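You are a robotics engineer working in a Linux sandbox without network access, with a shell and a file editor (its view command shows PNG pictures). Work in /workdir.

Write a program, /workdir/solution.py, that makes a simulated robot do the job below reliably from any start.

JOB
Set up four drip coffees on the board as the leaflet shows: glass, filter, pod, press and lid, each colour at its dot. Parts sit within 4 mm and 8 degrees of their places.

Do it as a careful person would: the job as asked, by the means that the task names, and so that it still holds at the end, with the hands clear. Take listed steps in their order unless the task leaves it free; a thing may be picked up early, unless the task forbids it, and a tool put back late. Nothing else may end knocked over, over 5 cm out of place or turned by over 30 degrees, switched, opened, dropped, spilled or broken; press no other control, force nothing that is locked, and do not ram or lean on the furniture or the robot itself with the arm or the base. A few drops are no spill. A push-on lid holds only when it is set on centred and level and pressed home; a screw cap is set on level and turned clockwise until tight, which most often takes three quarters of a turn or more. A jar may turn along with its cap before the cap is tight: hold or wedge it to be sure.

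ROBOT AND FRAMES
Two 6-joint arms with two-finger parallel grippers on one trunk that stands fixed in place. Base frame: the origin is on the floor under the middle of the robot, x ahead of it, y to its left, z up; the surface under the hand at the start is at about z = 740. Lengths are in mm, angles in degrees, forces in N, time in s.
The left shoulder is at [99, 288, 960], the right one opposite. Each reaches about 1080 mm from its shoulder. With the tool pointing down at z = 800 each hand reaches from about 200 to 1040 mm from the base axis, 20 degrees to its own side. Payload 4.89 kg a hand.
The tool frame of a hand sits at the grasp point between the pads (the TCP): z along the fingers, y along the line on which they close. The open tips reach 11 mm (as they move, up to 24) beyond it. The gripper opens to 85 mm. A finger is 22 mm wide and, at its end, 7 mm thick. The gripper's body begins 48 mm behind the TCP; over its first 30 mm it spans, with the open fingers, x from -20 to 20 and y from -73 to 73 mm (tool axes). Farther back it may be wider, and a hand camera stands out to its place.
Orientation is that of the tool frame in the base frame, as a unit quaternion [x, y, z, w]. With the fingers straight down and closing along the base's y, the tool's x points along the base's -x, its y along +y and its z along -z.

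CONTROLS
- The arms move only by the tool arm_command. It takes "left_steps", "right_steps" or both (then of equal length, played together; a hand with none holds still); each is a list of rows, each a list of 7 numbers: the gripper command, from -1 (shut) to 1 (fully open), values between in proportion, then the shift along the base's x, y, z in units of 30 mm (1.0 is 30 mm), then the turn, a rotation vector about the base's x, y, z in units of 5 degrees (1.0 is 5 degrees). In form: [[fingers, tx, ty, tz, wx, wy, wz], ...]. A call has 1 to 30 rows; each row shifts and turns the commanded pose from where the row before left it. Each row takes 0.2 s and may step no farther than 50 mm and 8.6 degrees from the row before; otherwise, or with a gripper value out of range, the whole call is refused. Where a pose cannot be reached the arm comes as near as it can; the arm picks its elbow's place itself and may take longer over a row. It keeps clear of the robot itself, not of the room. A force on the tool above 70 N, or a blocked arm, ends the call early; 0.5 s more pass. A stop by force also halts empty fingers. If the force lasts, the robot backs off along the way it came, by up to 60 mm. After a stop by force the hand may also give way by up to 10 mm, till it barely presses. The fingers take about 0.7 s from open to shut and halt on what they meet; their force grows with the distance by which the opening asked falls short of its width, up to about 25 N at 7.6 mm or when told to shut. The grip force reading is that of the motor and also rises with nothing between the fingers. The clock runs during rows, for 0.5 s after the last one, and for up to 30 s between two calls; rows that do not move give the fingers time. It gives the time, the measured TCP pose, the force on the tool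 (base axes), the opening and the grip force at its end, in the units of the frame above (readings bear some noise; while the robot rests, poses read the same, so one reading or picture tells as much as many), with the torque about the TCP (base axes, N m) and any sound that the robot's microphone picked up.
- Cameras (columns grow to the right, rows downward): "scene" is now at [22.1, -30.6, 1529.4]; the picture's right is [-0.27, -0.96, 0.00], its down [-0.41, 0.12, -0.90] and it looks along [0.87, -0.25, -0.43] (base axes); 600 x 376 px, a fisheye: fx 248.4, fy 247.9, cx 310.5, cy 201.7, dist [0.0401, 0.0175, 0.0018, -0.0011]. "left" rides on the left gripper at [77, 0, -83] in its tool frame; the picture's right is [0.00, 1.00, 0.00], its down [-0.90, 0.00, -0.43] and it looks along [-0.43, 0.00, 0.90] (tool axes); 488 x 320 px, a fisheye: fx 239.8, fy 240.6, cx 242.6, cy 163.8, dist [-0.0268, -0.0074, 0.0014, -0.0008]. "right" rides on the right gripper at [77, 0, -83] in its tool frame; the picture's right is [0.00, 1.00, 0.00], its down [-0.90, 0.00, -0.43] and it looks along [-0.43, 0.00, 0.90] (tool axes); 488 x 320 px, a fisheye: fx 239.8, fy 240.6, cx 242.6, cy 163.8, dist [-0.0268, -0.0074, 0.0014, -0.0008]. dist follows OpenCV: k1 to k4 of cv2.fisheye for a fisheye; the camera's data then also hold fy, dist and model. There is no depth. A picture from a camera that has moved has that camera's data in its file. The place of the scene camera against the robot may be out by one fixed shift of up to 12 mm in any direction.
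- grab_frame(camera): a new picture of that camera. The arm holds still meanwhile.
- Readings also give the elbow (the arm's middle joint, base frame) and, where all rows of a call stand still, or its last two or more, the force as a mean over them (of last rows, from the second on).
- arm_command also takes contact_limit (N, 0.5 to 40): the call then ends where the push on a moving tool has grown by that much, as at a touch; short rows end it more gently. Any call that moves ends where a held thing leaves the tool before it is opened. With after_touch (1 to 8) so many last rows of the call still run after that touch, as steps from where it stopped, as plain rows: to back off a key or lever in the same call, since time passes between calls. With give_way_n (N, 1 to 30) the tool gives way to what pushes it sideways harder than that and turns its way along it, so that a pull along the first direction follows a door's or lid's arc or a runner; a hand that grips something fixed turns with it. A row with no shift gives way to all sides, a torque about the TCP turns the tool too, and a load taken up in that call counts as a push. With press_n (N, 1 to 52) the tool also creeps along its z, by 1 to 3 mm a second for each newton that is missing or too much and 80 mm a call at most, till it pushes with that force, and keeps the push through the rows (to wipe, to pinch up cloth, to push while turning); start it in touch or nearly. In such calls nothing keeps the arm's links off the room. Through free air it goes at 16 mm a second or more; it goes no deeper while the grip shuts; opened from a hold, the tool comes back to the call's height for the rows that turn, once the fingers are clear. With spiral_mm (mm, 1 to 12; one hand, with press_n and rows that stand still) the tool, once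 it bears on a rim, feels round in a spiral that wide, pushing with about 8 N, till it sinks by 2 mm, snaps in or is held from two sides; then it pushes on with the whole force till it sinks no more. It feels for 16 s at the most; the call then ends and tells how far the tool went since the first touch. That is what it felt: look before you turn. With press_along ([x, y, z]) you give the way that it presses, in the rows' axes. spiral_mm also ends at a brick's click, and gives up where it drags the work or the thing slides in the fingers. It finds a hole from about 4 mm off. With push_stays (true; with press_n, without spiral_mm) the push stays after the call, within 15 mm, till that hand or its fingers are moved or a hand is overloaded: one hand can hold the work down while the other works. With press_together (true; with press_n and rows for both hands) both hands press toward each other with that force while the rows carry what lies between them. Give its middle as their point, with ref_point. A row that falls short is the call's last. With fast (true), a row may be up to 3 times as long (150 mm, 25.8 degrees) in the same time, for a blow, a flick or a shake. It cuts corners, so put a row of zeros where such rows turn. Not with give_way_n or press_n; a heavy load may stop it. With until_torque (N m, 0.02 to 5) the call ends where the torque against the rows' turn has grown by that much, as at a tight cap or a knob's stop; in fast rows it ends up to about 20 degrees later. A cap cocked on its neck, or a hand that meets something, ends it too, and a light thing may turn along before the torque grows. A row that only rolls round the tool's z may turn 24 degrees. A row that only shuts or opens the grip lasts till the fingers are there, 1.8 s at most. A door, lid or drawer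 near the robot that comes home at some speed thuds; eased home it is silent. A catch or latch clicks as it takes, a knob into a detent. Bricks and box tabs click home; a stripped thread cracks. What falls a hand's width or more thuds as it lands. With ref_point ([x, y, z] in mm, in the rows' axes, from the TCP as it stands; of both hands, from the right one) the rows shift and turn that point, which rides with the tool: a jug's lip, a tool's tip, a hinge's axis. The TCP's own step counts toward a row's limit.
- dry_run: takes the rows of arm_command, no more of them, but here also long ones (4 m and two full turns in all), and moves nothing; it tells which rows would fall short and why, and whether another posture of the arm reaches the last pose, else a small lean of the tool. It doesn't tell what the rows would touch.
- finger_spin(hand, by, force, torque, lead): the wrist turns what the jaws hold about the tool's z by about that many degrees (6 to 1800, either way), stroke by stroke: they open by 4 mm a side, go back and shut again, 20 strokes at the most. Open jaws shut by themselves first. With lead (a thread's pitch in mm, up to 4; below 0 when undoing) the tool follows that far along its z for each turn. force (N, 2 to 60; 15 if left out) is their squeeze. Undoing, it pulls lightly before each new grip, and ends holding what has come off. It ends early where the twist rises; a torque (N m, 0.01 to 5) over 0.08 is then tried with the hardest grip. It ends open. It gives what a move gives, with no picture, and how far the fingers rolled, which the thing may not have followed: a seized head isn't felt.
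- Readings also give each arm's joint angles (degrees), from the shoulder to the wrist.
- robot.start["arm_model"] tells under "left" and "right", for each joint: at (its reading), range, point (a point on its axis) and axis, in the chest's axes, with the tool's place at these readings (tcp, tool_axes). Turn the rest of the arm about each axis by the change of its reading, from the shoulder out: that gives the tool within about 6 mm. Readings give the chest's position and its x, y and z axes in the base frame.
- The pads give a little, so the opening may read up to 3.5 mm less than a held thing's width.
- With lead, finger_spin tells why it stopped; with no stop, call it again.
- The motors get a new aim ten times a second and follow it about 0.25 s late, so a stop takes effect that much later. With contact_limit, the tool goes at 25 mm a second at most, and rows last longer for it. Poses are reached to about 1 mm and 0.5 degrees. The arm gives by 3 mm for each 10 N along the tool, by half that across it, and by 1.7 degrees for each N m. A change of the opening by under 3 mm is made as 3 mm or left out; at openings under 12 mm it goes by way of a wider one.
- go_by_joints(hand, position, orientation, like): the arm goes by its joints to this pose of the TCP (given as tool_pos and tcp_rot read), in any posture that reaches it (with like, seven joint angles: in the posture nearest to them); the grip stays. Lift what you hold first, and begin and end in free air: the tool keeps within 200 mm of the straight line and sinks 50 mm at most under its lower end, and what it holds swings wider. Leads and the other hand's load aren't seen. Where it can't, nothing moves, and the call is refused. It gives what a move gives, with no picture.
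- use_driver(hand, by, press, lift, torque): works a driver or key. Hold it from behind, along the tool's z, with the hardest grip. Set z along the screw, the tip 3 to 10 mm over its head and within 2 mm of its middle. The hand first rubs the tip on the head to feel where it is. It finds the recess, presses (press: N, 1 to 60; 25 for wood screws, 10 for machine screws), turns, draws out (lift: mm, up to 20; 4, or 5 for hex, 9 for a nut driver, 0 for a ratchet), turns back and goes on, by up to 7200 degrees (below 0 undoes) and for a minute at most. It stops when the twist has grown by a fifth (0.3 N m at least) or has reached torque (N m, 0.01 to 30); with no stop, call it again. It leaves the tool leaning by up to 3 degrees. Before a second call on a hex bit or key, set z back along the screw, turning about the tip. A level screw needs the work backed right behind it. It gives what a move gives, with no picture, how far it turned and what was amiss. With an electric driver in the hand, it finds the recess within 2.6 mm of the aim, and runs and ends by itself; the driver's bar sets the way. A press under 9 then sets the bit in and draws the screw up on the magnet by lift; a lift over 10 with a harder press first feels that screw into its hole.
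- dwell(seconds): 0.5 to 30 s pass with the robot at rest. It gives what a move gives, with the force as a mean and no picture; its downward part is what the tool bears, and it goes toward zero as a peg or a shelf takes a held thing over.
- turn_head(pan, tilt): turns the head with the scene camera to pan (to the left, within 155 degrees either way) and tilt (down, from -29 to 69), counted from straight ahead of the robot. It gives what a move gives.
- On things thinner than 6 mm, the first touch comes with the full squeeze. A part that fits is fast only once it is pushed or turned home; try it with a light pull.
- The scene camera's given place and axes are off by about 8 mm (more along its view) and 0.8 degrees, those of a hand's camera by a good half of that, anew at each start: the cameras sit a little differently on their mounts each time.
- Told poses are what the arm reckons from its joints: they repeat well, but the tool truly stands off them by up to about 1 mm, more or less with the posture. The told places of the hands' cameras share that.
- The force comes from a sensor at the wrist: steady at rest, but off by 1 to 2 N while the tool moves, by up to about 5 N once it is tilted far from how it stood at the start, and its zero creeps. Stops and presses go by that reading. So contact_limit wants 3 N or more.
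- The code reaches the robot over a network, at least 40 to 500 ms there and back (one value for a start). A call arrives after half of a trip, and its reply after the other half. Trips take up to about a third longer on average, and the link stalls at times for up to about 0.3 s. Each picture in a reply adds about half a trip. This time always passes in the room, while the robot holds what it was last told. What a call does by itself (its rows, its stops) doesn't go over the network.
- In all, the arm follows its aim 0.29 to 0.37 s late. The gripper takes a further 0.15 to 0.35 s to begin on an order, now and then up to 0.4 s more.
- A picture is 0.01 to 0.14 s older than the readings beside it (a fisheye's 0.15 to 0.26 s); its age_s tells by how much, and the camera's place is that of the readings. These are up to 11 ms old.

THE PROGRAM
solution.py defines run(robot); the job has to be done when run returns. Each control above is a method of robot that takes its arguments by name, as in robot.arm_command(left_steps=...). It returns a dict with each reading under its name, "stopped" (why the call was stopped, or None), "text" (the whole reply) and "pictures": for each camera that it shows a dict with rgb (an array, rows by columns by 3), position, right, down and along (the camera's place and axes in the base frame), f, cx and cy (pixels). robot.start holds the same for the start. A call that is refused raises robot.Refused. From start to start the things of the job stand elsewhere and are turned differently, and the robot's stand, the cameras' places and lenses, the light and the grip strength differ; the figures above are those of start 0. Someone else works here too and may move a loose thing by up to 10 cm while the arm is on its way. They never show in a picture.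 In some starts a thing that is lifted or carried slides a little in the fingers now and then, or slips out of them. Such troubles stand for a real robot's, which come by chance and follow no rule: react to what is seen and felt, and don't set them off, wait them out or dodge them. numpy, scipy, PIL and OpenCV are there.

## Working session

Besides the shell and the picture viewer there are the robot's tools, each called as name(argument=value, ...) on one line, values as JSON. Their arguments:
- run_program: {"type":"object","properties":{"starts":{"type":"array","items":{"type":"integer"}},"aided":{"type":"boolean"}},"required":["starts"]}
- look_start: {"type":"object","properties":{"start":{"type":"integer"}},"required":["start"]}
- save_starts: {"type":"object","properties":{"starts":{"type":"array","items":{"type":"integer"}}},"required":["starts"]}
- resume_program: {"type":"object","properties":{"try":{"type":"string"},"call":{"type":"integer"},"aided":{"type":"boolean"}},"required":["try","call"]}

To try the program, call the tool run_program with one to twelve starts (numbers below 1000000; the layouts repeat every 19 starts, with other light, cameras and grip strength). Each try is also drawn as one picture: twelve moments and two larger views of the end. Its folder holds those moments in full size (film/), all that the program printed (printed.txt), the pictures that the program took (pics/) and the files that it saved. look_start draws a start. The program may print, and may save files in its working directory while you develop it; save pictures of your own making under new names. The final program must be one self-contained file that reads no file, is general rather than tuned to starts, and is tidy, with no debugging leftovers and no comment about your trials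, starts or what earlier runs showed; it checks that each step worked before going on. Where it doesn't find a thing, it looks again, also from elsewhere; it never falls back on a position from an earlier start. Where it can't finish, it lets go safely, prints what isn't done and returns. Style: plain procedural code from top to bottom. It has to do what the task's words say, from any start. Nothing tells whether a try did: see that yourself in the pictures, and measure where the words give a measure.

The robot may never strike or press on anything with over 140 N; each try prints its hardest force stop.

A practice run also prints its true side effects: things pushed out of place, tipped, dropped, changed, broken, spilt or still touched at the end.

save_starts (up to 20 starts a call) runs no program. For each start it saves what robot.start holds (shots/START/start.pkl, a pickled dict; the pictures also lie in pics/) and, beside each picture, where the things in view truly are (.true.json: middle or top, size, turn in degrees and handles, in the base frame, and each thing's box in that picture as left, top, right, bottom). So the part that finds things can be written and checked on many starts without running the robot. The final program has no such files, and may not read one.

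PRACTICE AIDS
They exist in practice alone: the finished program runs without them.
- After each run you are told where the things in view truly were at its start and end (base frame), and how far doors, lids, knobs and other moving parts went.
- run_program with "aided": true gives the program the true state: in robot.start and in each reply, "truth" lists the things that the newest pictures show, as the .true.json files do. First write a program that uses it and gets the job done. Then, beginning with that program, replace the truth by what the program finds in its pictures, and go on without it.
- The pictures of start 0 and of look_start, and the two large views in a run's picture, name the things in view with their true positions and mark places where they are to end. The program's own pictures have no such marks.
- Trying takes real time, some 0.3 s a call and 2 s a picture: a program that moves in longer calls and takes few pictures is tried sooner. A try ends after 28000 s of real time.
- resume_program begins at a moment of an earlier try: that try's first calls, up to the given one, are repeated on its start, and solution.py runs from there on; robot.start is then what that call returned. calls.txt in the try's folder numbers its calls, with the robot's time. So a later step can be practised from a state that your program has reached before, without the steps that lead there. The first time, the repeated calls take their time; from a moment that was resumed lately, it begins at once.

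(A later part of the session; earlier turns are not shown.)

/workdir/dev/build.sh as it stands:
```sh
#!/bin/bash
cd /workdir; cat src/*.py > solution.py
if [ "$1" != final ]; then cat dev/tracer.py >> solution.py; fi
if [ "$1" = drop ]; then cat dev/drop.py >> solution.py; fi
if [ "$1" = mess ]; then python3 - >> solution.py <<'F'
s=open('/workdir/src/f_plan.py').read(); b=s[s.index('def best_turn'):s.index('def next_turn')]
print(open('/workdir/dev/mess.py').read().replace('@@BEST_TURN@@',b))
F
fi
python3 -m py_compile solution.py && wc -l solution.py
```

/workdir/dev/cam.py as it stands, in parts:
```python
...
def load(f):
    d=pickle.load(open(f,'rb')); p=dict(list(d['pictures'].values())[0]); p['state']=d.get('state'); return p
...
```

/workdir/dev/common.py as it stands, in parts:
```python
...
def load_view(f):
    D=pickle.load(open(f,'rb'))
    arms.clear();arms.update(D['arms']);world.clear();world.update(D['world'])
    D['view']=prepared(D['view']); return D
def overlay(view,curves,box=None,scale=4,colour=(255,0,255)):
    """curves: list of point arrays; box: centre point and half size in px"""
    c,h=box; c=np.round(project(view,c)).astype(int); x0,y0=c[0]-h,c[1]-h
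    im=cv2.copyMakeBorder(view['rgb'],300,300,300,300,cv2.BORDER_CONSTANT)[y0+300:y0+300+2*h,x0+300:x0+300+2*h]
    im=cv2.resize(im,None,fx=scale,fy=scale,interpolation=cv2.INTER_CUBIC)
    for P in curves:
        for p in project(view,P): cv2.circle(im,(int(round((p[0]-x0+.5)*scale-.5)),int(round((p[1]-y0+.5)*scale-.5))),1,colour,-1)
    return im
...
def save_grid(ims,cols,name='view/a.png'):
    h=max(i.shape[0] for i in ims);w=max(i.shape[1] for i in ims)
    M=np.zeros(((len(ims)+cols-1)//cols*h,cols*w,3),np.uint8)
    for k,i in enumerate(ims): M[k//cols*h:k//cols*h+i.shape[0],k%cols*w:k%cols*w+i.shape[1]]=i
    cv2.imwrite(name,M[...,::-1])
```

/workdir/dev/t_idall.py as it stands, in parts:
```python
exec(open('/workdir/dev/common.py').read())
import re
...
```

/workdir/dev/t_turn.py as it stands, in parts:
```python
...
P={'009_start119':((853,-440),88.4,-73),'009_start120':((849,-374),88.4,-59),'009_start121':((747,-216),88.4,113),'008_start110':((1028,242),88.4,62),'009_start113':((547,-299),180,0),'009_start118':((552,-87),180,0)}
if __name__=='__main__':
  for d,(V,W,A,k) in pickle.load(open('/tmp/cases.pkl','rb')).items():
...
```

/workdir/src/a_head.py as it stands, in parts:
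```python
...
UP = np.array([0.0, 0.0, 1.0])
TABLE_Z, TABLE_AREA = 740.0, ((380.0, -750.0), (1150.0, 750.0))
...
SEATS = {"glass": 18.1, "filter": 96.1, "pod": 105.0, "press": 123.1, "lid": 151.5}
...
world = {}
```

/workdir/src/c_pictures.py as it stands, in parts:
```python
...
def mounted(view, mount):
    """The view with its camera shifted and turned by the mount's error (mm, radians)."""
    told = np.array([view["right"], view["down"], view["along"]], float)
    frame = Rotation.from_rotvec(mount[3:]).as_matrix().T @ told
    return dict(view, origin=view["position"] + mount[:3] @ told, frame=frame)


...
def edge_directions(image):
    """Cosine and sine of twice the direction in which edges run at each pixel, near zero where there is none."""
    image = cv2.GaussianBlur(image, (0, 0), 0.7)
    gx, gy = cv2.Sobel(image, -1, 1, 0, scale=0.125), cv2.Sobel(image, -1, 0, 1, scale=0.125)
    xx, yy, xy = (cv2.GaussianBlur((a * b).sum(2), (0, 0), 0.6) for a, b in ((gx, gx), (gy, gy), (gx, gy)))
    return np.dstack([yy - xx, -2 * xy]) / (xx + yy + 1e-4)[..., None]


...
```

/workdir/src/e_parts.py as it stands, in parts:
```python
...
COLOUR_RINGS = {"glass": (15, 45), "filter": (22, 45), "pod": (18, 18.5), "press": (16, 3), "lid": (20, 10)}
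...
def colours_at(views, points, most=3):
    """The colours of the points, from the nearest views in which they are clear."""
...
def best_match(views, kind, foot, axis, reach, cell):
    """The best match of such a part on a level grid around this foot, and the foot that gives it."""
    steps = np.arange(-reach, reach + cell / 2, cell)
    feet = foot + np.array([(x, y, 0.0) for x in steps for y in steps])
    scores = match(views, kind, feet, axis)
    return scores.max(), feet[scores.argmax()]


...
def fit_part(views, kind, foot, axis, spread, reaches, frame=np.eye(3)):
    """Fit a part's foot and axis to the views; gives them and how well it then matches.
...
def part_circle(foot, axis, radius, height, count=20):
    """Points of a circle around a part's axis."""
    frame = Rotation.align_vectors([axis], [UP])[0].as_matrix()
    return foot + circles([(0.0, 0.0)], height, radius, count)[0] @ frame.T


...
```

```bash
cd /workdir && dev/build.sh final && awk 'length>120' solution.py; grep -n "open(\|pickle\|truth\|start" solution.py; sed -n '/^def find_board/,/^def wanted/p;/^def find_target/,/^def lower/p;/^def sink/,/^def put/p;/^def do_job/,$p' solution.py; ls runs/013_start148/pics | tail -4; tail -5 runs/013_start148/calls.txt | cut -c1-200
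```

```text
1547 solution.py
133:        return within_reach(hand, start + np.outer(shares, point - start), frames, most), frames
135:    start, start_axes = arms[hand]["aim"]
136:    most = max(posture(hand, start, start_axes)[1], posture(hand, point, axes)[1], MOST_STRETCH)
137:    yaws = wound_yaw(hand, start, start_axes), wound_yaw(hand, point, axes)
138:    tilts = Rotation.from_matrix([about_z(-yaws[0]) @ start_axes, about_z(-yaws[1]) @ axes])
327:def fit_curves(curves, start, prior, reaches):
339:    values = np.array(start, float)
888:    starts = [(part["foot"], part["axis"])]
891:        starts.append((best_match(views, kind, resting_foot(kind, place, axis), axis, 16.0, 2.0)[1], axis))
892:    for foot, axis in starts:
1140:    start, start_axes = arms[hand]["aim"]
1141:    if start[2] < height - 2.0:
1142:        if not move(robot, {hand: (within_reach(hand, np.append(start[:2], height), start_axes), start_axes)}, 30.0):
1397:def lower(robot, hand, load, axes, place, start, end):
1399:    point = np.append(place, start) - axes @ load["foot"]
1404:    feel_to(robot, hand, point - (start - end) * UP, axes, 4.0, 2.0)
1533:    note(robot.start)
def find_board(robot):
    """Find the board and calibrate both cameras on it; gives the views taken, or None."""
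    views, score = [], 0.0
    for x, y in ((500.0, 170.0), (660.0, 170.0), (580.0, 330.0), (720.0, 150.0), (400.0, 150.0)):
        views += look_from(robot, x, y, 0.0)
        score, board = max([spot_board(view) for view in views[-2:]] + ([(score, board)] if score else []),
                           key=lambda spot: spot[0])
        if score > 0.72 and len(views) > 2:
            break
    if score < 0.55:
        return None
    world["board"], world["leaflet"], boards = board, board + (200.0, 0.0, 0.0), []
    ahead, along = board_axes(board)
    for hand, side in HANDS.items():
        park(robot, other_hand(hand))
        target = np.append(board[:2] + 50.0 * side * along - 25.0 * ahead, TABLE_Z + 190.0)
        for yaws in ((-100.0, 50.0), (-60.0, 10.0)):
            for yaw in side * np.array(yaws):
                travel(robot, hand, *camera_pose(target - 100.0 * tool_axes(yaw) @ CAMERA_ALONG, yaw, 0.0))
                views.append(look(robot, hand))
            fitted, arms[hand]["mount"], quality = fit_mount([view for view in views if view["hand"] == hand], board)
            if quality > 0.45:
                break
        else:
            return None
        boards.append(fitted)
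    world["board"] = np.mean(boards, 0)
    views = [prepared(view) for view in views]
    for hand in HANDS:
        arms[hand]["table"] = table_colour([view for view in views if view["hand"] == hand])
    hues = [colour_at(views, circles([dot], TABLE_Z + BOARD_TOP, 4.0, 12)[0])[0] for dot in dot_centres(world["board"])]
    world["colours"] = min(itertools.permutations(HUES), key=lambda names: sum(map(hue_gap, hues, names)))
    return views


def wanted(part):
def find_target(view, load, slot):
    """Where the held part has to go, as this view shows it; None if that place isn't recognised."""
    stack = world["stacks"][slot]
    view = without(view, blocks_of([held(view["hand"], load)]), 4)
    if len(stack) >= 2:  # into the filter, on the side of its play that is nearer to the ring's middle
        foot = sight(view, stack[1], 4.0)
        return None if foot is None else 0.65 * foot[:2] + 0.35 * ring_centres(world["board"])[slot]
    view = without(view, blocks_of(part for part in sum(world["stacks"], []) if part["kind"] == "filter"))
    board, quality = fit_board([view], world["board"])
    return ring_centres(board)[slot] if quality > 0.42 else None


def lower(robot, hand, load, axes, place, start, end):
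def sink(robot, hand):
    """Go straight down till the load touches."""
    point, axes = arms[hand]["aim"]
    feel_to(robot, hand, np.append(point[:2], TABLE_Z + 20.0), axes, 4.0)


def set_down(robot, hand, load, choices):
    """Set the held part down by the first of these choices (axes, place of its middle) that the hand gets to."""
    for axes, place in choices:
        foot = resting_foot(load["kind"], place, axes @ load["axis"])
        if lower(robot, hand, load, axes, foot[:2], foot[2] + 20.0, foot[2] - 8.0):
            break
        world["bumps"].append((foot - axes @ load["foot"], axes[:, 1]))
        if not holding(robot, hand):
            return None
    else:
        sink(robot, hand)
    part = held(hand, load)
    let_go(robot, hand, min(arms[hand]["opening"] + 15.0, 85.0))
    return part


def put(robot, hand, load, axes, slot):
def do_job(robot):
    views = find_board(robot)
    if views is None:
        print("The board was not found.")
        return
    first_survey(robot, views[-4:])
    setbacks = 0
    for _ in range(MOST_ROUNDS):
        went_well = advance(robot, steps_left()[0])
        if not went_well or not steps_left():
            survey(robot)
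        setbacks += not went_well
        if not steps_left() or setbacks == MOST_SETBACKS:
            break
    for hand in HANDS:
        park(robot, hand)


def run(robot):
    world.update(loose=[], stacks=[[], [], [], []], bumps=[])
    arms.update({hand: {"mount": np.zeros(6), "asked": 85.0} for hand in HANDS})
    note(robot.start)
    for arm in arms.values():
        arm["aim"] = arm["at"], arm["axes"]
    try:
        do_job(robot)
    except robot.Refused as refusal:
        print("A call was refused:", refusal)
        for hand, arm in arms.items():
            if arm["asked"] == 0.0:
                arm["aim"] = arm["at"], arm["axes"]
                sink(robot, hand)
                let_go(robot, hand, min(arm["opening"] + 15.0, 85.0))
    for slot, stack in enumerate(world["stacks"]):
        if len(stack) < len(STEPS):
            print(f"Not done at ring {slot + 1} from the right:", ", ".join(STEPS[len(stack):]))
551_left.json
551_left.png
552_right.json
552_right.png
504 852.9 s arm_command
505 852.9 s grab_frame
506 853.1 s grab_frame
507 855.7 s arm_command
508 858.2 s arm_command
```

run_program(starts=[157,158,159,160,161,162,163,164,165,166,167,168])

```text
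start 157: the program ran to its end; ended at 867 s after 423 calls; force stops 0; side effects: none; picture: runs/015_start157/film.png
truly, at the start (base frame, mm): coffee glass middle [798.0, 138.0, 783.0], turned 82.0 degrees; drip filter middle [633.0, -422.0, 771.0], turned -107.0 degrees; coffee pod middle [610.0, 396.0, 749.0], turned -57.0 degrees; filter press middle [488.0, -36.0, 756.0], turned -104.0 degrees; filter lid middle [479.0, -497.0, 754.0], turned -85.0 degrees; coffee glass middle [831.0, -364.0, 783.0], turned -11.0 degrees; drip filter middle [664.0, 194.0, 771.0], turned -69.0 degrees; coffee pod middle [550.0, 280.0, 749.0], turned -22.0 degrees; filter press middle [472.0, -122.0, 756.0], turned -94.0 degrees; filter lid middle [503.0, -387.0, 754.0], turned -39.0 degrees; coffee glass middle [927.0, 285.0, 783.0], turned -149.0 degrees; drip filter middle [727.0, -615.0, 771.0], turned 165.0 degrees; coffee pod middle [485.0, 139.0, 749.0], turned -72.0 degrees; filter press middle [519.0, -200.0, 756.0], turned 113.0 degrees; filter lid middle [801.0, 8.0, 754.0], turned -87.0 degrees; coffee glass middle [970.0, -466.0, 783.0], turned -58.0 degrees
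truly, at the end (base frame, mm): coffee glass middle [653.0, 47.0, 801.0], turned 53.0 degrees; drip filter middle [654.0, 47.0, 867.0], turned -62.0 degrees; filter lid middle [655.0, 47.0, 906.0], turned -25.0 degrees; coffee glass middle [654.0, -247.0, 801.0], turned 34.0 degrees; drip filter middle [652.0, -51.0, 867.0], turned -91.0 degrees; filter lid middle [653.0, -51.0, 906.0], turned -1.0 degrees; coffee glass middle [652.0, -51.0, 801.0], turned -180.0 degrees; drip filter middle [654.0, -149.0, 867.0], turned -135.0 degrees; filter lid middle [653.0, -148.0, 906.0], turned -79.0 degrees; coffee glass middle [653.0, -149.0, 801.0], turned -36.0 degrees; drip filter middle [653.0, -247.0, 867.0], turned -39.0 degrees; filter lid middle [654.0, -248.0, 906.0], turned -72.0 degrees

start 158: the program ran to its end; ended at 742 s after 427 calls; force stops 0; side effects: none; picture: runs/015_start158/film.png
truly, at the start (base frame, mm): coffee glass middle [766.0, 181.0, 783.0], turned 178.0 degrees; drip filter middle [710.0, -413.0, 771.0], turned 172.0 degrees; coffee pod middle [511.0, 380.0, 749.0], turned -89.0 degrees; filter press middle [500.0, 11.0, 756.0], turned -5.0 degrees; filter lid middle [601.0, -369.0, 754.0], turned -20.0 degrees; coffee glass middle [799.0, -296.0, 783.0], turned -30.0 degrees; drip filter middle [621.0, 224.0, 771.0], turned -92.0 degrees; coffee pod middle [496.0, 263.0, 749.0], turned -118.0 degrees; filter press middle [490.0, -81.0, 756.0], turned 17.0 degrees; filter lid middle [504.0, -390.0, 754.0], turned -91.0 degrees; coffee glass middle [841.0, 265.0, 783.0], turned -77.0 degrees; drip filter middle [663.0, -553.0, 771.0], turned -81.0 degrees; coffee pod middle [535.0, 168.0, 749.0], turned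 -86.0 degrees; filter press middle [510.0, -158.0, 756.0], turned -86.0 degrees; filter lid middle [790.0, 47.0, 754.0], turned 113.0 degrees; coffee glass middle [927.0, -401.0, 783.0], turned -145.0 degrees
truly, at the end (base frame, mm): coffee glass middle [652.0, -2.0, 801.0], turned 145.0 degrees; drip filter middle [653.0, 98.0, 867.0], turned -150.0 degrees; filter lid middle [654.0, 98.0, 906.0], turned 17.0 degrees; coffee glass middle [653.0, -196.0, 801.0], turned 8.0 degrees; drip filter middle [653.0, -2.0, 867.0], turned -114.0 degrees; filter lid middle [654.0, -1.0, 906.0], turned -54.0 degrees; coffee glass middle [653.0, 97.0, 801.0], turned -91.0 degrees; drip filter middle [654.0, -99.0, 867.0], turned -23.0 degrees; filter lid middle [653.0, -99.0, 906.0], turned 128.0 degrees; coffee glass middle [653.0, -99.0, 801.0], turned -122.0 degrees; drip filter middle [654.0, -197.0, 867.0], turned -171.0 degrees; filter lid middle [655.0, -197.0, 906.0], turned -31.0 degrees

start 159: the program ran to its end; ended at 1369 s after 758 calls; force stops 0; side effects: none; picture: runs/015_start159/film.png
truly, at the start (base frame, mm): coffee glass middle [783.0, 125.0, 783.0], turned 146.0 degrees; drip filter middle [693.0, -325.0, 771.0], turned -93.0 degrees; coffee pod middle [506.0, 391.0, 749.0], turned 160.0 degrees; filter press middle [510.0, 3.0, 756.0], turned -101.0 degrees; filter lid middle [483.0, -426.0, 754.0], turned -159.0 degrees; coffee glass middle [793.0, -289.0, 783.0], turned 151.0 degrees; drip filter middle [730.0, 232.0, 771.0], turned -97.0 degrees; coffee pod middle [486.0, 299.0, 749.0], turned -68.0 degrees; filter press middle [528.0, -84.0, 756.0], turned 44.0 degrees; filter lid middle [494.0, -325.0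, 754.0], turned -94.0 degrees; coffee glass middle [727.0, 442.0, 783.0], turned -152.0 degrees; drip filter middle [673.0, -475.0, 771.0], turned -108.0 degrees; coffee pod middle [505.0, 164.0, 749.0], turned 28.0 degrees; filter press middle [496.0, -168.0, 756.0], turned -94.0 degrees; filter lid middle [808.0, -31.0, 754.0], turned 118.0 degrees; coffee glass middle [780.0, -543.0, 783.0], turned -154.0 degrees
truly, at the end (base frame, mm): coffee glass middle [652.0, -1.0, 801.0], turned 124.0 degrees; drip filter middle [654.0, 99.0, 867.0], turned -65.0 degrees; filter press middle [510.0, 3.0, 756.0], turned -101.0 degrees; filter lid middle [483.0, -426.0, 754.0], turned -159.0 degrees; coffee glass middle [654.0, -98.0, 801.0], turned -170.0 degrees; drip filter middle [653.0, -2.0, 867.0], turned -123.0 degrees; filter press middle [528.0, -84.0, 756.0], turned 44.0 degrees; filter lid middle [494.0, -325.0, 754.0], turned -94.0 degrees; coffee glass middle [653.0, 97.0, 801.0], turned 173.0 degrees; drip filter middle [653.0, -98.0, 867.0], turned -62.0 degrees; filter press middle [496.0, -168.0, 756.0], turned -94.0 degrees; filter lid middle [808.0, -31.0, 754.0], turned 118.0 degrees; coffee glass middle [654.0, -196.0, 801.0], turned -124.0 degrees; drip filter middle [654.0, -196.0, 867.0], turned -140.0 degrees; filter press middle [486.0, -239.0, 756.0], turned -88.0 degrees; filter lid middle [777.0, -154.0, 754.0], turned 127.0 degrees
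Not done at ring 1 from the right: press, lid
Not done at ring 2 from the right: pod, press, lid
Not done at ring 3 from the right: press, lid
Not done at ring 4 from the right: press, lid

start 160: the program ran to its end; ended at 799 s after 453 calls; force stops 0; side effects: none; picture: runs/015_start160/film.png
truly, at the start (base frame, mm): coffee glass middle [811.0, 174.0, 783.0], turned 116.0 degrees; drip filter middle [661.0, -272.0, 771.0], turned -7.0 degrees; coffee pod middle [505.0, 441.0, 749.0], turned -73.0 degrees; filter press middle [503.0, 76.0, 756.0], turned -74.0 degrees; filter lid middle [507.0, -408.0, 754.0], turned -96.0 degrees; coffee glass middle [786.0, -288.0, 783.0], turned 114.0 degrees; drip filter middle [627.0, 272.0, 771.0], turned -81.0 degrees; coffee pod middle [525.0, 321.0, 749.0], turned 129.0 degrees; filter press middle [495.0, -19.0, 756.0], turned 65.0 degrees; filter lid middle [512.0, -304.0, 754.0], turned -72.0 degrees; coffee glass middle [799.0, 342.0, 783.0], turned -11.0 degrees; drip filter middle [648.0, -402.0, 771.0], turned 19.0 degrees; coffee pod middle [526.0, 243.0, 749.0], turned -92.0 degrees; filter press middle [532.0, -117.0, 756.0], turned -96.0 degrees; filter lid middle [795.0, -25.0, 754.0], turned 153.0 degrees; coffee glass middle [800.0, -419.0, 783.0], turned 175.0 degrees
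truly, at the end (base frame, mm): coffee glass middle [652.0, 49.0, 801.0], turned 87.0 degrees; drip filter middle [654.0, 147.0, 867.0], turned 53.0 degrees; filter lid middle [654.0, 148.0, 906.0], turned -44.0 degrees; coffee glass middle [653.0, -48.0, 801.0], turned 152.0 degrees; drip filter middle [653.0, 49.0, 867.0], turned -109.0 degrees; filter lid middle [654.0, 49.0, 906.0], turned -43.0 degrees; coffee glass middle [653.0, 148.0, 801.0], turned -33.0 degrees; drip filter middle [654.0, -47.0, 867.0], turned 63.0 degrees; filter lid middle [654.0, -47.0, 906.0], turned 138.0 degrees; coffee glass middle [653.0, -146.0, 801.0], turned -163.0 degrees; drip filter middle [653.0, -146.0, 867.0], turned -54.0 degrees; filter lid middle [655.0, -145.0, 906.0], turned -37.0 degrees

start 161: the program ran to its end; ended at 712 s after 422 calls; force stops 0; side effects: none; picture: runs/015_start161/film.png
truly, at the start (base frame, mm): coffee glass middle [903.0, 148.0, 783.0], turned 36.0 degrees; drip filter middle [744.0, -356.0, 771.0], turned 91.0 degrees; coffee pod middle [638.0, 426.0, 749.0], turned 22.0 degrees; filter press middle [613.0, 14.0, 756.0], turned 134.0 degrees; filter lid middle [727.0, -456.0, 754.0], turned -124.0 degrees; coffee glass middle [913.0, -300.0, 783.0], turned -33.0 degrees; drip filter middle [765.0, 285.0, 771.0], turned -53.0 degrees; coffee pod middle [639.0, 301.0, 749.0], turned 1.0 degrees; filter press middle [639.0, -153.0, 756.0], turned -92.0 degrees; filter lid middle [627.0, -362.0, 754.0], turned -89.0 degrees; coffee glass middle [912.0, 362.0, 783.0], turned -48.0 degrees; drip filter middle [601.0, -562.0, 771.0], turned -71.0 degrees; coffee pod middle [607.0, 232.0, 749.0], turned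 -170.0 degrees; filter press middle [560.0, -150.0, 756.0], turned 17.0 degrees; filter lid middle [889.0, 22.0, 754.0], turned 144.0 degrees; coffee glass middle [845.0, -397.0, 783.0], turned -16.0 degrees
truly, at the end (base frame, mm): coffee glass middle [752.0, -1.0, 801.0], turned 22.0 degrees; drip filter middle [753.0, 98.0, 867.0], turned 129.0 degrees; filter lid middle [752.0, 98.0, 906.0], turned -79.0 degrees; coffee glass middle [753.0, -99.0, 801.0], turned -2.0 degrees; drip filter middle [752.0, 0.0, 867.0], turned -83.0 degrees; filter lid middle [753.0, 0.0, 906.0], turned -59.0 degrees; coffee glass middle [753.0, 97.0, 801.0], turned -85.0 degrees; drip filter middle [752.0, -99.0, 867.0], turned -11.0 degrees; filter lid middle [752.0, -99.0, 906.0], turned 174.0 degrees; coffee glass middle [753.0, -196.0, 801.0], turned 29.0 degrees; drip filter middle [753.0, -197.0, 867.0], turned 57.0 degrees; filter lid middle [754.0, -197.0, 906.0], turned 91.0 degrees

start 162: the program ran to its end; ended at 1098 s after 481 calls; force stops 0; side effects: none; picture: runs/015_start162/film.png
truly, at the start (base frame, mm): coffee glass middle [883.0, 281.0, 783.0], turned 170.0 degrees; drip filter middle [726.0, -243.0, 771.0], turned -180.0 degrees; coffee pod middle [644.0, 460.0, 749.0], turned 53.0 degrees; filter press middle [617.0, 107.0, 756.0], turned -166.0 degrees; filter lid middle [615.0, -358.0, 754.0], turned -83.0 degrees; coffee glass middle [863.0, -178.0, 783.0], turned 55.0 degrees; drip filter middle [783.0, 368.0, 771.0], turned 173.0 degrees; coffee pod middle [557.0, 398.0, 749.0], turned -166.0 degrees; filter press middle [587.0, 31.0, 756.0], turned -102.0 degrees; filter lid middle [614.0, -263.0, 754.0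], turned -103.0 degrees; coffee glass middle [969.0, 448.0, 783.0], turned 165.0 degrees; drip filter middle [773.0, -357.0, 771.0], turned -59.0 degrees; coffee pod middle [618.0, 318.0, 749.0], turned 173.0 degrees; filter press middle [623.0, -61.0, 756.0], turned 18.0 degrees; filter lid middle [892.0, 123.0, 754.0], turned -92.0 degrees; coffee glass middle [900.0, -289.0, 783.0], turned 142.0 degrees
truly, at the end (base frame, mm): coffee glass middle [753.0, 197.0, 801.0], turned 140.0 degrees; drip filter middle [753.0, 196.0, 867.0], turned -143.0 degrees; filter lid middle [754.0, 197.0, 906.0], turned -38.0 degrees; coffee glass middle [753.0, 1.0, 801.0], turned 85.0 degrees; drip filter middle [753.0, 98.0, 867.0], turned 131.0 degrees; filter lid middle [754.0, 98.0, 906.0], turned -73.0 degrees; coffee glass middle [752.0, 98.0, 801.0], turned 148.0 degrees; drip filter middle [753.0, 2.0, 867.0], turned -21.0 degrees; filter lid middle [753.0, 1.0, 906.0], turned -55.0 degrees; coffee glass middle [753.0, -98.0, 801.0], turned 157.0 degrees; drip filter middle [753.0, -98.0, 867.0], turned 158.0 degrees; filter lid middle [753.0, -97.0, 906.0], turned 91.0 degrees

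start 163: the program ran to its end; ended at 895 s after 483 calls; force stops 0; side effects: none; picture: runs/015_start163/film.png
truly, at the start (base frame, mm): coffee glass middle [769.0, 114.0, 783.0], turned 22.0 degrees; drip filter middle [571.0, -391.0, 771.0], turned -83.0 degrees; coffee pod middle [617.0, 431.0, 749.0], turned -55.0 degrees; filter press middle [475.0, -29.0, 756.0], turned 84.0 degrees; filter lid middle [537.0, -512.0, 754.0], turned -4.0 degrees; coffee glass middle [841.0, -287.0, 783.0], turned 86.0 degrees; drip filter middle [606.0, 175.0, 771.0], turned -91.0 degrees; coffee pod middle [572.0, 318.0, 749.0], turned -30.0 degrees; filter press middle [467.0, -140.0, 756.0], turned -93.0 degrees; filter lid middle [476.0, -380.0, 754.0], turned 174.0 degrees; coffee glass middle [745.0, 406.0, 783.0], turned 44.0 degrees; drip filter middle [690.0, -393.0, 771.0], turned -87.0 degrees; coffee pod middle [488.0, 242.0, 749.0], turned 167.0 degrees; filter press middle [486.0, -216.0, 756.0], turned -142.0 degrees; filter lid middle [785.0, -20.0, 754.0], turned 86.0 degrees; coffee glass middle [861.0, -465.0, 783.0], turned 124.0 degrees
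truly, at the end (base frame, mm): coffee glass middle [652.0, -51.0, 801.0], turned -1.0 degrees; drip filter middle [652.0, 47.0, 867.0], turned -38.0 degrees; filter lid middle [653.0, 47.0, 906.0], turned 56.0 degrees; coffee glass middle [653.0, -149.0, 801.0], turned 124.0 degrees; drip filter middle [652.0, -52.0, 867.0], turned -106.0 degrees; filter lid middle [652.0, -51.0, 906.0], turned -147.0 degrees; coffee glass middle [652.0, 47.0, 801.0], turned 11.0 degrees; drip filter middle [653.0, -148.0, 867.0], turned -65.0 degrees; filter lid middle [654.0, -148.0, 906.0], turned 52.0 degrees; coffee glass middle [653.0, -247.0, 801.0], turned 139.0 degrees; drip filter middle [653.0, -247.0, 867.0], turned -123.0 degrees; filter lid middle [653.0, -247.0, 906.0], turned -140.0 degrees

start 164: the program ran to its end; ended at 723 s after 432 calls; force stops 0; side effects: none; picture: runs/015_start164/film.png
truly, at the start (base frame, mm): coffee glass middle [833.0, 244.0, 783.0], turned 162.0 degrees; drip filter middle [687.0, -274.0, 771.0], turned -81.0 degrees; coffee pod middle [516.0, 409.0, 749.0], turned -1.0 degrees; filter press middle [505.0, 49.0, 756.0], turned -67.0 degrees; filter lid middle [546.0, -529.0, 754.0], turned 6.0 degrees; coffee glass middle [811.0, -262.0, 783.0], turned -66.0 degrees; drip filter middle [702.0, 307.0, 771.0], turned -89.0 degrees; coffee pod middle [584.0, 317.0, 749.0], turned 147.0 degrees; filter press middle [520.0, -40.0, 756.0], turned -27.0 degrees; filter lid middle [566.0, -277.0, 754.0], turned 41.0 degrees; coffee glass middle [875.0, 336.0, 783.0], turned -173.0 degrees; drip filter middle [624.0, -383.0, 771.0], turned -96.0 degrees; coffee pod middle [500.0, 273.0, 749.0], turned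 -97.0 degrees; filter press middle [469.0, -127.0, 756.0], turned -83.0 degrees; filter lid middle [784.0, 43.0, 754.0], turned -32.0 degrees; coffee glass middle [746.0, -486.0, 783.0], turned 143.0 degrees
truly, at the end (base frame, mm): coffee glass middle [652.0, 49.0, 801.0], turned 124.0 degrees; drip filter middle [653.0, 148.0, 867.0], turned -43.0 degrees; filter lid middle [654.0, 148.0, 906.0], turned 73.0 degrees; coffee glass middle [653.0, -50.0, 801.0], turned -29.0 degrees; drip filter middle [651.0, 50.0, 867.0], turned -119.0 degrees; filter lid middle [652.0, 49.0, 906.0], turned 71.0 degrees; coffee glass middle [652.0, 147.0, 801.0], turned 149.0 degrees; drip filter middle [653.0, -49.0, 867.0], turned -58.0 degrees; filter lid middle [652.0, -48.0, 906.0], turned -25.0 degrees; coffee glass middle [653.0, -147.0, 801.0], turned 172.0 degrees; drip filter middle [652.0, -146.0, 867.0], turned -4.0 degrees; filter lid middle [654.0, -146.0, 906.0], turned -37.0 degrees

start 165: the program ran to its end; ended at 806 s after 460 calls; force stops 0; side effects: none; picture: runs/015_start165/film.png
truly, at the start (base frame, mm): coffee glass middle [776.0, 351.0, 783.0], turned -12.0 degrees; drip filter middle [614.0, -252.0, 771.0], turned -62.0 degrees; coffee pod middle [475.0, 439.0, 749.0], turned -105.0 degrees; filter press middle [507.0, 88.0, 756.0], turned -84.0 degrees; filter lid middle [515.0, -367.0, 754.0], turned -169.0 degrees; coffee glass middle [831.0, -232.0, 783.0], turned -155.0 degrees; drip filter middle [653.0, 353.0, 771.0], turned -100.0 degrees; coffee pod middle [555.0, 369.0, 749.0], turned -96.0 degrees; filter press middle [516.0, 16.0, 756.0], turned -86.0 degrees; filter lid middle [492.0, -274.0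, 754.0], turned -64.0 degrees; coffee glass middle [866.0, 415.0, 783.0], turned 115.0 degrees; drip filter middle [691.0, -394.0, 771.0], turned -140.0 degrees; coffee pod middle [486.0, 270.0, 749.0], turned -128.0 degrees; filter press middle [479.0, -86.0, 756.0], turned -88.0 degrees; filter lid middle [791.0, 109.0, 754.0], turned -2.0 degrees; coffee glass middle [828.0, -331.0, 783.0], turned -25.0 degrees
truly, at the end (base frame, mm): coffee glass middle [653.0, 197.0, 801.0], turned -57.0 degrees; drip filter middle [653.0, 198.0, 867.0], turned -25.0 degrees; filter lid middle [654.0, 198.0, 906.0], turned -125.0 degrees; coffee glass middle [652.0, 2.0, 801.0], turned -155.0 degrees; drip filter middle [653.0, 99.0, 867.0], turned -137.0 degrees; filter lid middle [653.0, 98.0, 906.0], turned -34.0 degrees; coffee glass middle [652.0, 99.0, 801.0], turned 93.0 degrees; drip filter middle [652.0, 2.0, 867.0], turned -104.0 degrees; filter lid middle [651.0, 2.0, 906.0], turned -2.0 degrees; coffee glass middle [653.0, -97.0, 801.0], turned 12.0 degrees; drip filter middle [652.0, -97.0, 867.0], turned 144.0 degrees; filter lid middle [653.0, -96.0, 906.0], turned -172.0 degrees

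start 166: the program ran to its end; ended at 1055 s after 563 calls; force stops 0; side effects: none; picture: runs/015_start166/film.png
truly, at the start (base frame, mm): coffee glass middle [778.0, 105.0, 783.0], turned -20.0 degrees; drip filter middle [609.0, -411.0, 771.0], turned -97.0 degrees; coffee pod middle [542.0, 324.0, 749.0], turned -80.0 degrees; filter press middle [503.0, -55.0, 756.0], turned 21.0 degrees; filter lid middle [547.0, -507.0, 754.0], turned -172.0 degrees; coffee glass middle [760.0, -393.0, 783.0], turned -101.0 degrees; drip filter middle [661.0, 180.0, 771.0], turned -107.0 degrees; coffee pod middle [565.0, 213.0, 749.0], turned 78.0 degrees; filter press middle [495.0, -128.0, 756.0], turned -90.0 degrees; filter lid middle [491.0, -409.0, 754.0], turned -76.0 degrees; coffee glass middle [910.0, 251.0, 783.0], turned -154.0 degrees; drip filter middle [698.0, -607.0, 771.0], turned -132.0 degrees; coffee pod middle [519.0, 112.0, 749.0], turned -98.0 degrees; filter press middle [520.0, -203.0, 756.0], turned 119.0 degrees; filter lid middle [770.0, -76.0, 754.0], turned -127.0 degrees; coffee glass middle [853.0, -555.0, 783.0], turned -35.0 degrees
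truly, at the end (base frame, mm): coffee glass middle [653.0, -52.0, 801.0], turned -36.0 degrees; drip filter middle [653.0, 47.0, 867.0], turned -118.0 degrees; filter lid middle [654.0, 47.0, 906.0], turned -117.0 degrees; coffee glass middle [653.0, -149.0, 801.0], turned -56.0 degrees; drip filter middle [653.0, -52.0, 867.0], turned -130.0 degrees; filter lid middle [653.0, -52.0, 906.0], turned -38.0 degrees; coffee glass middle [652.0, 47.0, 801.0], turned -177.0 degrees; drip filter middle [653.0, -148.0, 867.0], turned -72.0 degrees; filter lid middle [653.0, -149.0, 906.0], turned -60.0 degrees; coffee glass middle [654.0, -247.0, 801.0], turned -12.0 degrees; drip filter middle [652.0, -247.0, 867.0], turned 141.0 degrees; filter lid middle [653.0, -247.0, 906.0], turned -86.0 degrees

start 167: the program ran to its end; ended at 733 s after 421 calls; force stops 0; side effects: none; picture: runs/015_start167/film.png
truly, at the start (base frame, mm): coffee glass middle [813.0, 132.0, 783.0], turned 178.0 degrees; drip filter middle [674.0, -327.0, 771.0], turned -74.0 degrees; coffee pod middle [567.0, 379.0, 749.0], turned -21.0 degrees; filter press middle [518.0, 2.0, 756.0], turned -92.0 degrees; filter lid middle [560.0, -391.0, 754.0], turned -115.0 degrees; coffee glass middle [793.0, -300.0, 783.0], turned 19.0 degrees; drip filter middle [625.0, 223.0, 771.0], turned -80.0 degrees; coffee pod middle [510.0, 268.0, 749.0], turned -119.0 degrees; filter press middle [464.0, -93.0, 756.0], turned -97.0 degrees; filter lid middle [437.0, -315.0, 754.0], turned 27.0 degrees; coffee glass middle [782.0, 254.0, 783.0], turned -37.0 degrees; drip filter middle [676.0, -537.0, 771.0], turned -100.0 degrees; coffee pod middle [457.0, 185.0, 749.0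], turned -169.0 degrees; filter press middle [477.0, -172.0, 756.0], turned -83.0 degrees; filter lid middle [804.0, 1.0, 754.0], turned 51.0 degrees; coffee glass middle [908.0, -354.0, 783.0], turned -26.0 degrees
truly, at the end (base frame, mm): coffee glass middle [653.0, -2.0, 801.0], turned 155.0 degrees; drip filter middle [654.0, 97.0, 867.0], turned -36.0 degrees; filter lid middle [655.0, 97.0, 906.0], turned -70.0 degrees; coffee glass middle [653.0, -198.0, 801.0], turned 56.0 degrees; drip filter middle [654.0, -2.0, 867.0], turned -103.0 degrees; filter lid middle [656.0, -1.0, 906.0], turned 57.0 degrees; coffee glass middle [654.0, 96.0, 801.0], turned -75.0 degrees; drip filter middle [653.0, -98.0, 867.0], turned -48.0 degrees; filter lid middle [653.0, -99.0, 906.0], turned 51.0 degrees; coffee glass middle [653.0, -99.0, 801.0], turned -4.0 degrees; drip filter middle [653.0, -199.0, 867.0], turned -153.0 degrees; filter lid middle [654.0, -198.0, 906.0], turned -77.0 degrees

start 168: the program ran to its end; ended at 887 s after 424 calls; force stops 0; side effects: none; picture: runs/015_start168/film.png
truly, at the start (base frame, mm): coffee glass middle [871.0, 228.0, 783.0], turned -76.0 degrees; drip filter middle [721.0, -235.0, 771.0], turned -88.0 degrees; coffee pod middle [540.0, 453.0, 749.0], turned 147.0 degrees; filter press middle [545.0, 105.0, 756.0], turned -90.0 degrees; filter lid middle [528.0, -363.0, 754.0], turned -102.0 degrees; coffee glass middle [846.0, -201.0, 783.0], turned 75.0 degrees; drip filter middle [806.0, 345.0, 771.0], turned -59.0 degrees; coffee pod middle [637.0, 402.0, 749.0], turned -58.0 degrees; filter press middle [581.0, 28.0, 756.0], turned 95.0 degrees; filter lid middle [570.0, -246.0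, 754.0], turned -167.0 degrees; coffee glass middle [882.0, 489.0, 783.0], turned 140.0 degrees; drip filter middle [727.0, -348.0, 771.0], turned -102.0 degrees; coffee pod middle [606.0, 303.0, 749.0], turned -94.0 degrees; filter press middle [545.0, -64.0, 756.0], turned 151.0 degrees; filter lid middle [856.0, 110.0, 754.0], turned 101.0 degrees; coffee glass middle [881.0, -291.0, 783.0], turned -109.0 degrees
truly, at the end (base frame, mm): coffee glass middle [702.0, 99.0, 801.0], turned -106.0 degrees; drip filter middle [703.0, 197.0, 867.0], turned -58.0 degrees; filter lid middle [703.0, 197.0, 906.0], turned -57.0 degrees; coffee glass middle [703.0, 0.0, 801.0], turned 105.0 degrees; drip filter middle [703.0, 98.0, 867.0], turned -96.0 degrees; filter lid middle [704.0, 98.0, 906.0], turned -144.0 degrees; coffee glass middle [703.0, 196.0, 801.0], turned 118.0 degrees; drip filter middle [703.0, 1.0, 867.0], turned -65.0 degrees; filter lid middle [704.0, 1.0, 906.0], turned 101.0 degrees; coffee glass middle [703.0, -98.0, 801.0], turned -71.0 degrees; drip filter middle [703.0, -97.0, 867.0], turned 9.0 degrees; filter lid middle [704.0, -97.0, 906.0], turned -21.0 degrees
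```

```bash
cd /workdir && cat > dev/pics.py <<'E'
"""dev/pics.py dir x y z half n1 n2 ... : crops round a point from the program's own pictures"""
exec(open('/workdir/dev/common.py').read())
def load_pic(f):
    j=json.load(open(f[:-4]+'.json')); v=dict(j); v['rgb']=cv2.imread(f)[...,::-1].copy(); v['position']=np.array(v['position'],float)
    return mounted(v,np.zeros(6))
if __name__=='__main__' and len(sys.argv)>5:
    d=glob.glob('runs/*'+sys.argv[1])[-1]; P=np.array(sys.argv[2:5],float); ims=[]
    for f in sorted(glob.glob(d+'/pics/*.png')):
        n=int(os.path.basename(f).split('_')[0])
        if 'scene' in f or not int(sys.argv[6])<=n<=int(sys.argv[7]): continue
        v=load_pic(f); dist=np.linalg.norm(v['origin']-P)
        if np.linalg.norm(v['origin'][:2]-P[:2])<float(os.environ.get('NEAR',110)):
            h=int(float(sys.argv[5])*240/dist); im=cv2.resize(overlay(v,[],(P,min(h,150)),2),(260,260)); cv2.putText(im,os.path.basename(f)[:-4],(3,14),0,.5,(255,255,0),1); ims.append(im)
    print(len(ims)); save_grid(ims[:24],6)
E
head -c 600 runs/015_start159/pics/$(ls runs/015_start159/pics | grep json | tail -1); echo; head -3 runs/015_start159/calls.txt; ls runs/015_start159/pics | grep png | sed 's/.png//' | tr '\n' ' ' | cut -c1-1500; python3 dev/pics.py 015_start159 653 -98 860 65 150 400
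```

```text
{"position": [443.9, -281.6, 1053.2], "right": [-0.0007, 1.0, -0.0054], "down": [0.9336, 0.0025, 0.3584], "along": [0.3584, -0.0048, -0.9336], "f": 239.8, "cx": 242.6, "cy": 163.8, "fy": 240.6, "dist": [-0.0268, -0.0074, 0.0014, -0.0008], "model": "fisheye", "age_s": 0.188}
1 1.9 s arm_command
2 1.9 s grab_frame
3 2.0 s grab_frame
000_left 000_right 000_scene 002_left 003_right 006_left 007_right 011_left 014_left 018_right 020_right 024_left 025_right 027_left 028_right 031_left 032_right 034_left 035_right 037_left 038_right 041_left 042_right 046_right 050_right 055_right 065_right 069_left 073_left 075_left 083_left 084_right 087_left 088_right 090_left 091_right 093_left 094_right 096_left 097_right 100_left 101_right 106_left 111_left 114_left 118_left 123_left 132_left 135_right 139_right 143_right 152_right 156_left 159_left 163_left 172_left 175_left 179_left 183_left 192_left 200_left 204_right 207_right 211_right 220_right 223_right 227_right 231_right 240_right 243_left 246_left 251_left 259_left 262_left 266_left 270_left 279_left 284_right 287_right 291_right 301_right 305_left 308_left 312_left 322_left 325_left 328_left 333_left 342_left 345_right 347_right 351_left 352_right 354_left 355_right 357_left 358_right 360_left 361_right 363_left 364_right 366_left 367_right 372_left 373_right 375_left 376_right 378_left 379_right 381_left 382_right 384_left 385_right 387_left 388_right 393_left 394_right 396_left 397_right 399_left 400_right 402_left 403_right 405_left 406_right 408_left 409_right 414_left 415_right 417_left 418_right 420_left 421_right 423_left 424_right 426_left 427_right 429_left 430_right 435_left 436_right 438_left 439_right 441_left 442_right 444_left 445_right 447_left 448_right 450_left 451_right 456_left 457_right 459_left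 460_right 462_left 463_right 465_left 466_r
12
```

View /workdir/view/a.png

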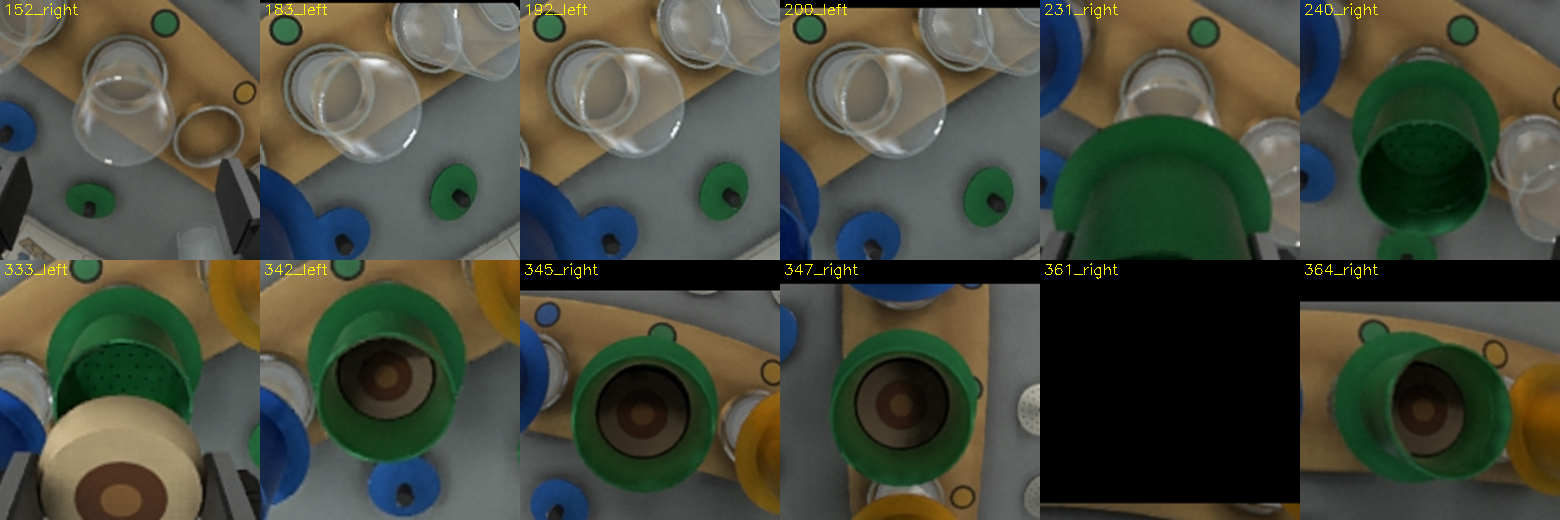

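```bash
cd /workdir && cat > dev/t_lab.py <<'E'
exec(open('/workdir/dev/common.py').read())
import collections
R=collections.defaultdict(list)
def feats(v,foot,h):
    out=[]
    for r in (9.0,18.0):
        c=colours_at([v],part_circle(foot,UP,r,h))
        if not len(c): return None
        out.append(np.median(c,0))
    l,b=out
    hsv=cv2.cvtColor(np.float32([[b]]),cv2.COLOR_RGB2HSV)[0,0]
    return [l.max()/b.max(),l[1]/b[1],(l[1]/l[0])/(b[1]/b[0]),l.sum()/b.sum(),hsv[1],hsv[2]]
for f in sorted(glob.glob('runs/01[234]*/v*.pkl'))+sorted(glob.glob('runs/009*/v*.pkl')):
    D=pickle.load(open(f,'rb'))
    if D['caller']!='carry_out': continue
    p=D['loc'].get('placed')
    if not isinstance(p,dict) or p['kind'] not in('pod','press','filter'): continue
    D=load_view(f); v=D['view']; col=world['colours'][D['loc']['slot']]
    for hyp in ('pod','press'):
        q=dict(p,kind=hyp,foot=np.append(p['foot'][:2],TABLE_Z+SEATS[hyp]))
        x=feats(v,q['foot'],COLOUR_RINGS[hyp][1])
        if x:
            ft=best_match([v],hyp,q['foot'],UP,6.0,1.0)[1]; s=fit_part([v],hyp,ft,UP,(3,3,0,0,0,0),(3,3,2))[2]
            R[p['kind'],hyp,col].append(x+[s])
pickle.dump(dict(R),open('/tmp/lab.pkl','wb'))
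print('is  hyp  colour  n | Vratio Gratio chroma sumratio sat V score')
for k in sorted(R):
    a=np.array(R[k]); print('%-6s %-5s %-6s'%k,len(a),' | '.join('%.2f %.2f %.2f'%tuple(np.percentile(a[:,i],(0,50,100))) for i in (0,1,2,4,6)))
E
time python3 dev/t_lab.py; cat > /tmp/t.py <<'E'
import sys; sys.argv=['x']
exec(open('/workdir/dev/pics.py').read())
exec(open('/workdir/dev/t_lab.py').read().split('for f in sorted')[0].split('import collections')[1].replace('R=collections.defaultdict(list)',''))
for n in ('342_left','345_right','347_right'):
    v=load_pic('runs/015_start159/pics/%s.png'%n); v['clear']=np.ones(v['rgb'].shape[:2],np.float32); v['log']=np.log(v['rgb'].astype(np.float32)+20);v['edges']=edge_directions(v['log'])
    s,ft=best_match([v],'pod',np.array([653,-98,845.]),UP,8,1.); print(n,round(s,2),np.round(feats(v,ft,18.5),2))
E
python3 /tmp/t.py
```

```text
is  hyp  colour  n | Vratio Gratio chroma sumratio sat V score
filter pod   blue   35 0.96 1.06 1.13 | 0.62 1.01 1.20 | 0.80 1.24 3.31 | 0.74 0.91 0.95 | 0.14 0.37 0.47
filter pod   green  35 1.07 1.16 1.33 | 1.07 1.16 1.33 | 0.62 1.07 1.44 | 0.81 0.86 0.92 | 0.26 0.42 0.52
filter pod   red    33 0.80 1.18 1.28 | 0.12 0.83 1.33 | 0.13 0.69 1.12 | 0.85 0.96 0.97 | 0.20 0.33 0.47
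filter pod   yellow 35 0.82 1.08 1.24 | 0.79 1.07 1.24 | 0.94 0.99 1.04 | 0.93 0.96 0.97 | 0.24 0.39 0.47
filter press blue   35 0.88 1.06 1.19 | 0.64 1.05 1.16 | 0.81 1.04 2.51 | 0.75 0.92 0.96 | 0.13 0.38 0.57
filter press green  35 1.08 1.18 1.32 | 1.08 1.18 1.32 | 0.60 1.06 1.64 | 0.81 0.86 0.92 | 0.23 0.38 0.61
filter press red    33 0.67 1.19 1.31 | 0.14 1.00 2.00 | 0.13 0.81 1.66 | 0.86 0.96 0.98 | 0.20 0.30 0.49
filter press yellow 35 0.77 1.10 1.24 | 0.73 1.09 1.24 | 0.94 1.00 1.08 | 0.94 0.97 0.99 | 0.13 0.37 0.53
pod    pod   blue   32 0.50 0.61 0.84 | 0.29 0.38 0.53 | 0.35 0.54 0.64 | 0.08 0.19 0.57 | 0.58 0.63 0.73
pod    pod   green  33 0.43 0.55 0.67 | 0.27 0.35 0.43 | 0.39 0.51 0.71 | 0.25 0.30 0.41 | 0.57 0.63 0.68
pod    pod   red    33 0.37 0.45 0.59 | 0.35 0.42 0.57 | 0.78 0.94 1.25 | 0.36 0.51 0.60 | 0.59 0.64 0.74
pod    pod   yellow 33 0.37 0.47 0.60 | 0.25 0.34 0.43 | 0.64 0.72 0.80 | 0.40 0.49 0.70 | 0.55 0.62 0.73
pod    press blue   32 0.56 0.65 0.94 | 0.32 0.40 0.60 | 0.37 0.57 0.66 | 0.10 0.17 0.49 | 0.33 0.56 0.66
pod    press green  33 0.51 0.63 0.73 | 0.31 0.40 0.45 | 0.39 0.54 0.72 | 0.20 0.29 0.40 | 0.39 0.55 0.63
pod    press red    33 0.39 0.49 0.68 | 0.38 0.46 0.65 | 0.81 0.95 1.20 | 0.36 0.50 0.61 | 0.40 0.58 0.70
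pod    press yellow 33 0.40 0.53 0.78 | 0.28 0.38 0.58 | 0.67 0.72 0.88 | 0.38 0.49 0.65 | 0.42 0.58 0.67
press  pod   blue   32 0.89 1.01 1.10 | 1.09 1.14 1.20 | 0.89 0.97 1.02 | 0.06 0.26 0.41 | 0.36 0.45 0.56
press  pod   green  32 0.95 1.04 1.16 | 0.95 1.04 1.16 | 0.83 0.89 0.98 | 0.14 0.25 0.32 | 0.36 0.43 0.52
press  pod   red    32 0.79 0.93 1.10 | 1.04 1.14 1.29 | 1.08 1.24 1.45 | 0.16 0.30 0.46 | 0.38 0.46 0.54
press  pod   yellow 32 0.74 0.96 1.09 | 0.88 1.02 1.15 | 1.01 1.10 1.28 | 0.16 0.31 0.49 | 0.36 0.43 0.53
press  press blue   32 0.95 1.06 1.16 | 1.08 1.15 1.22 | 0.87 0.97 1.00 | 0.02 0.26 0.38 | 0.62 0.71 0.81
press  press green  32 0.96 1.11 1.17 | 0.96 1.11 1.17 | 0.82 0.91 0.99 | 0.14 0.23 0.32 | 0.57 0.69 0.76
press  press red    32 0.78 0.99 1.16 | 1.11 1.19 1.29 | 1.04 1.20 1.64 | 0.16 0.29 0.51 | 0.64 0.71 0.77
press  press yellow 32 0.83 1.02 1.15 | 0.90 1.09 1.20 | 0.99 1.07 1.21 | 0.14 0.28 0.43 | 0.58 0.66 0.74
342_left 0.66 [ 1.01  0.73  0.72  0.82  0.38 40.  ]
345_right 0.51 [ 0.98  0.76  0.78  0.84  0.41 20.5 ]
347_right 0.91 [ 1.03  0.75  0.73  0.85  0.42 36.  ]
real	0m46.877s
user	0m34.555s
sys	0m3.172s
```

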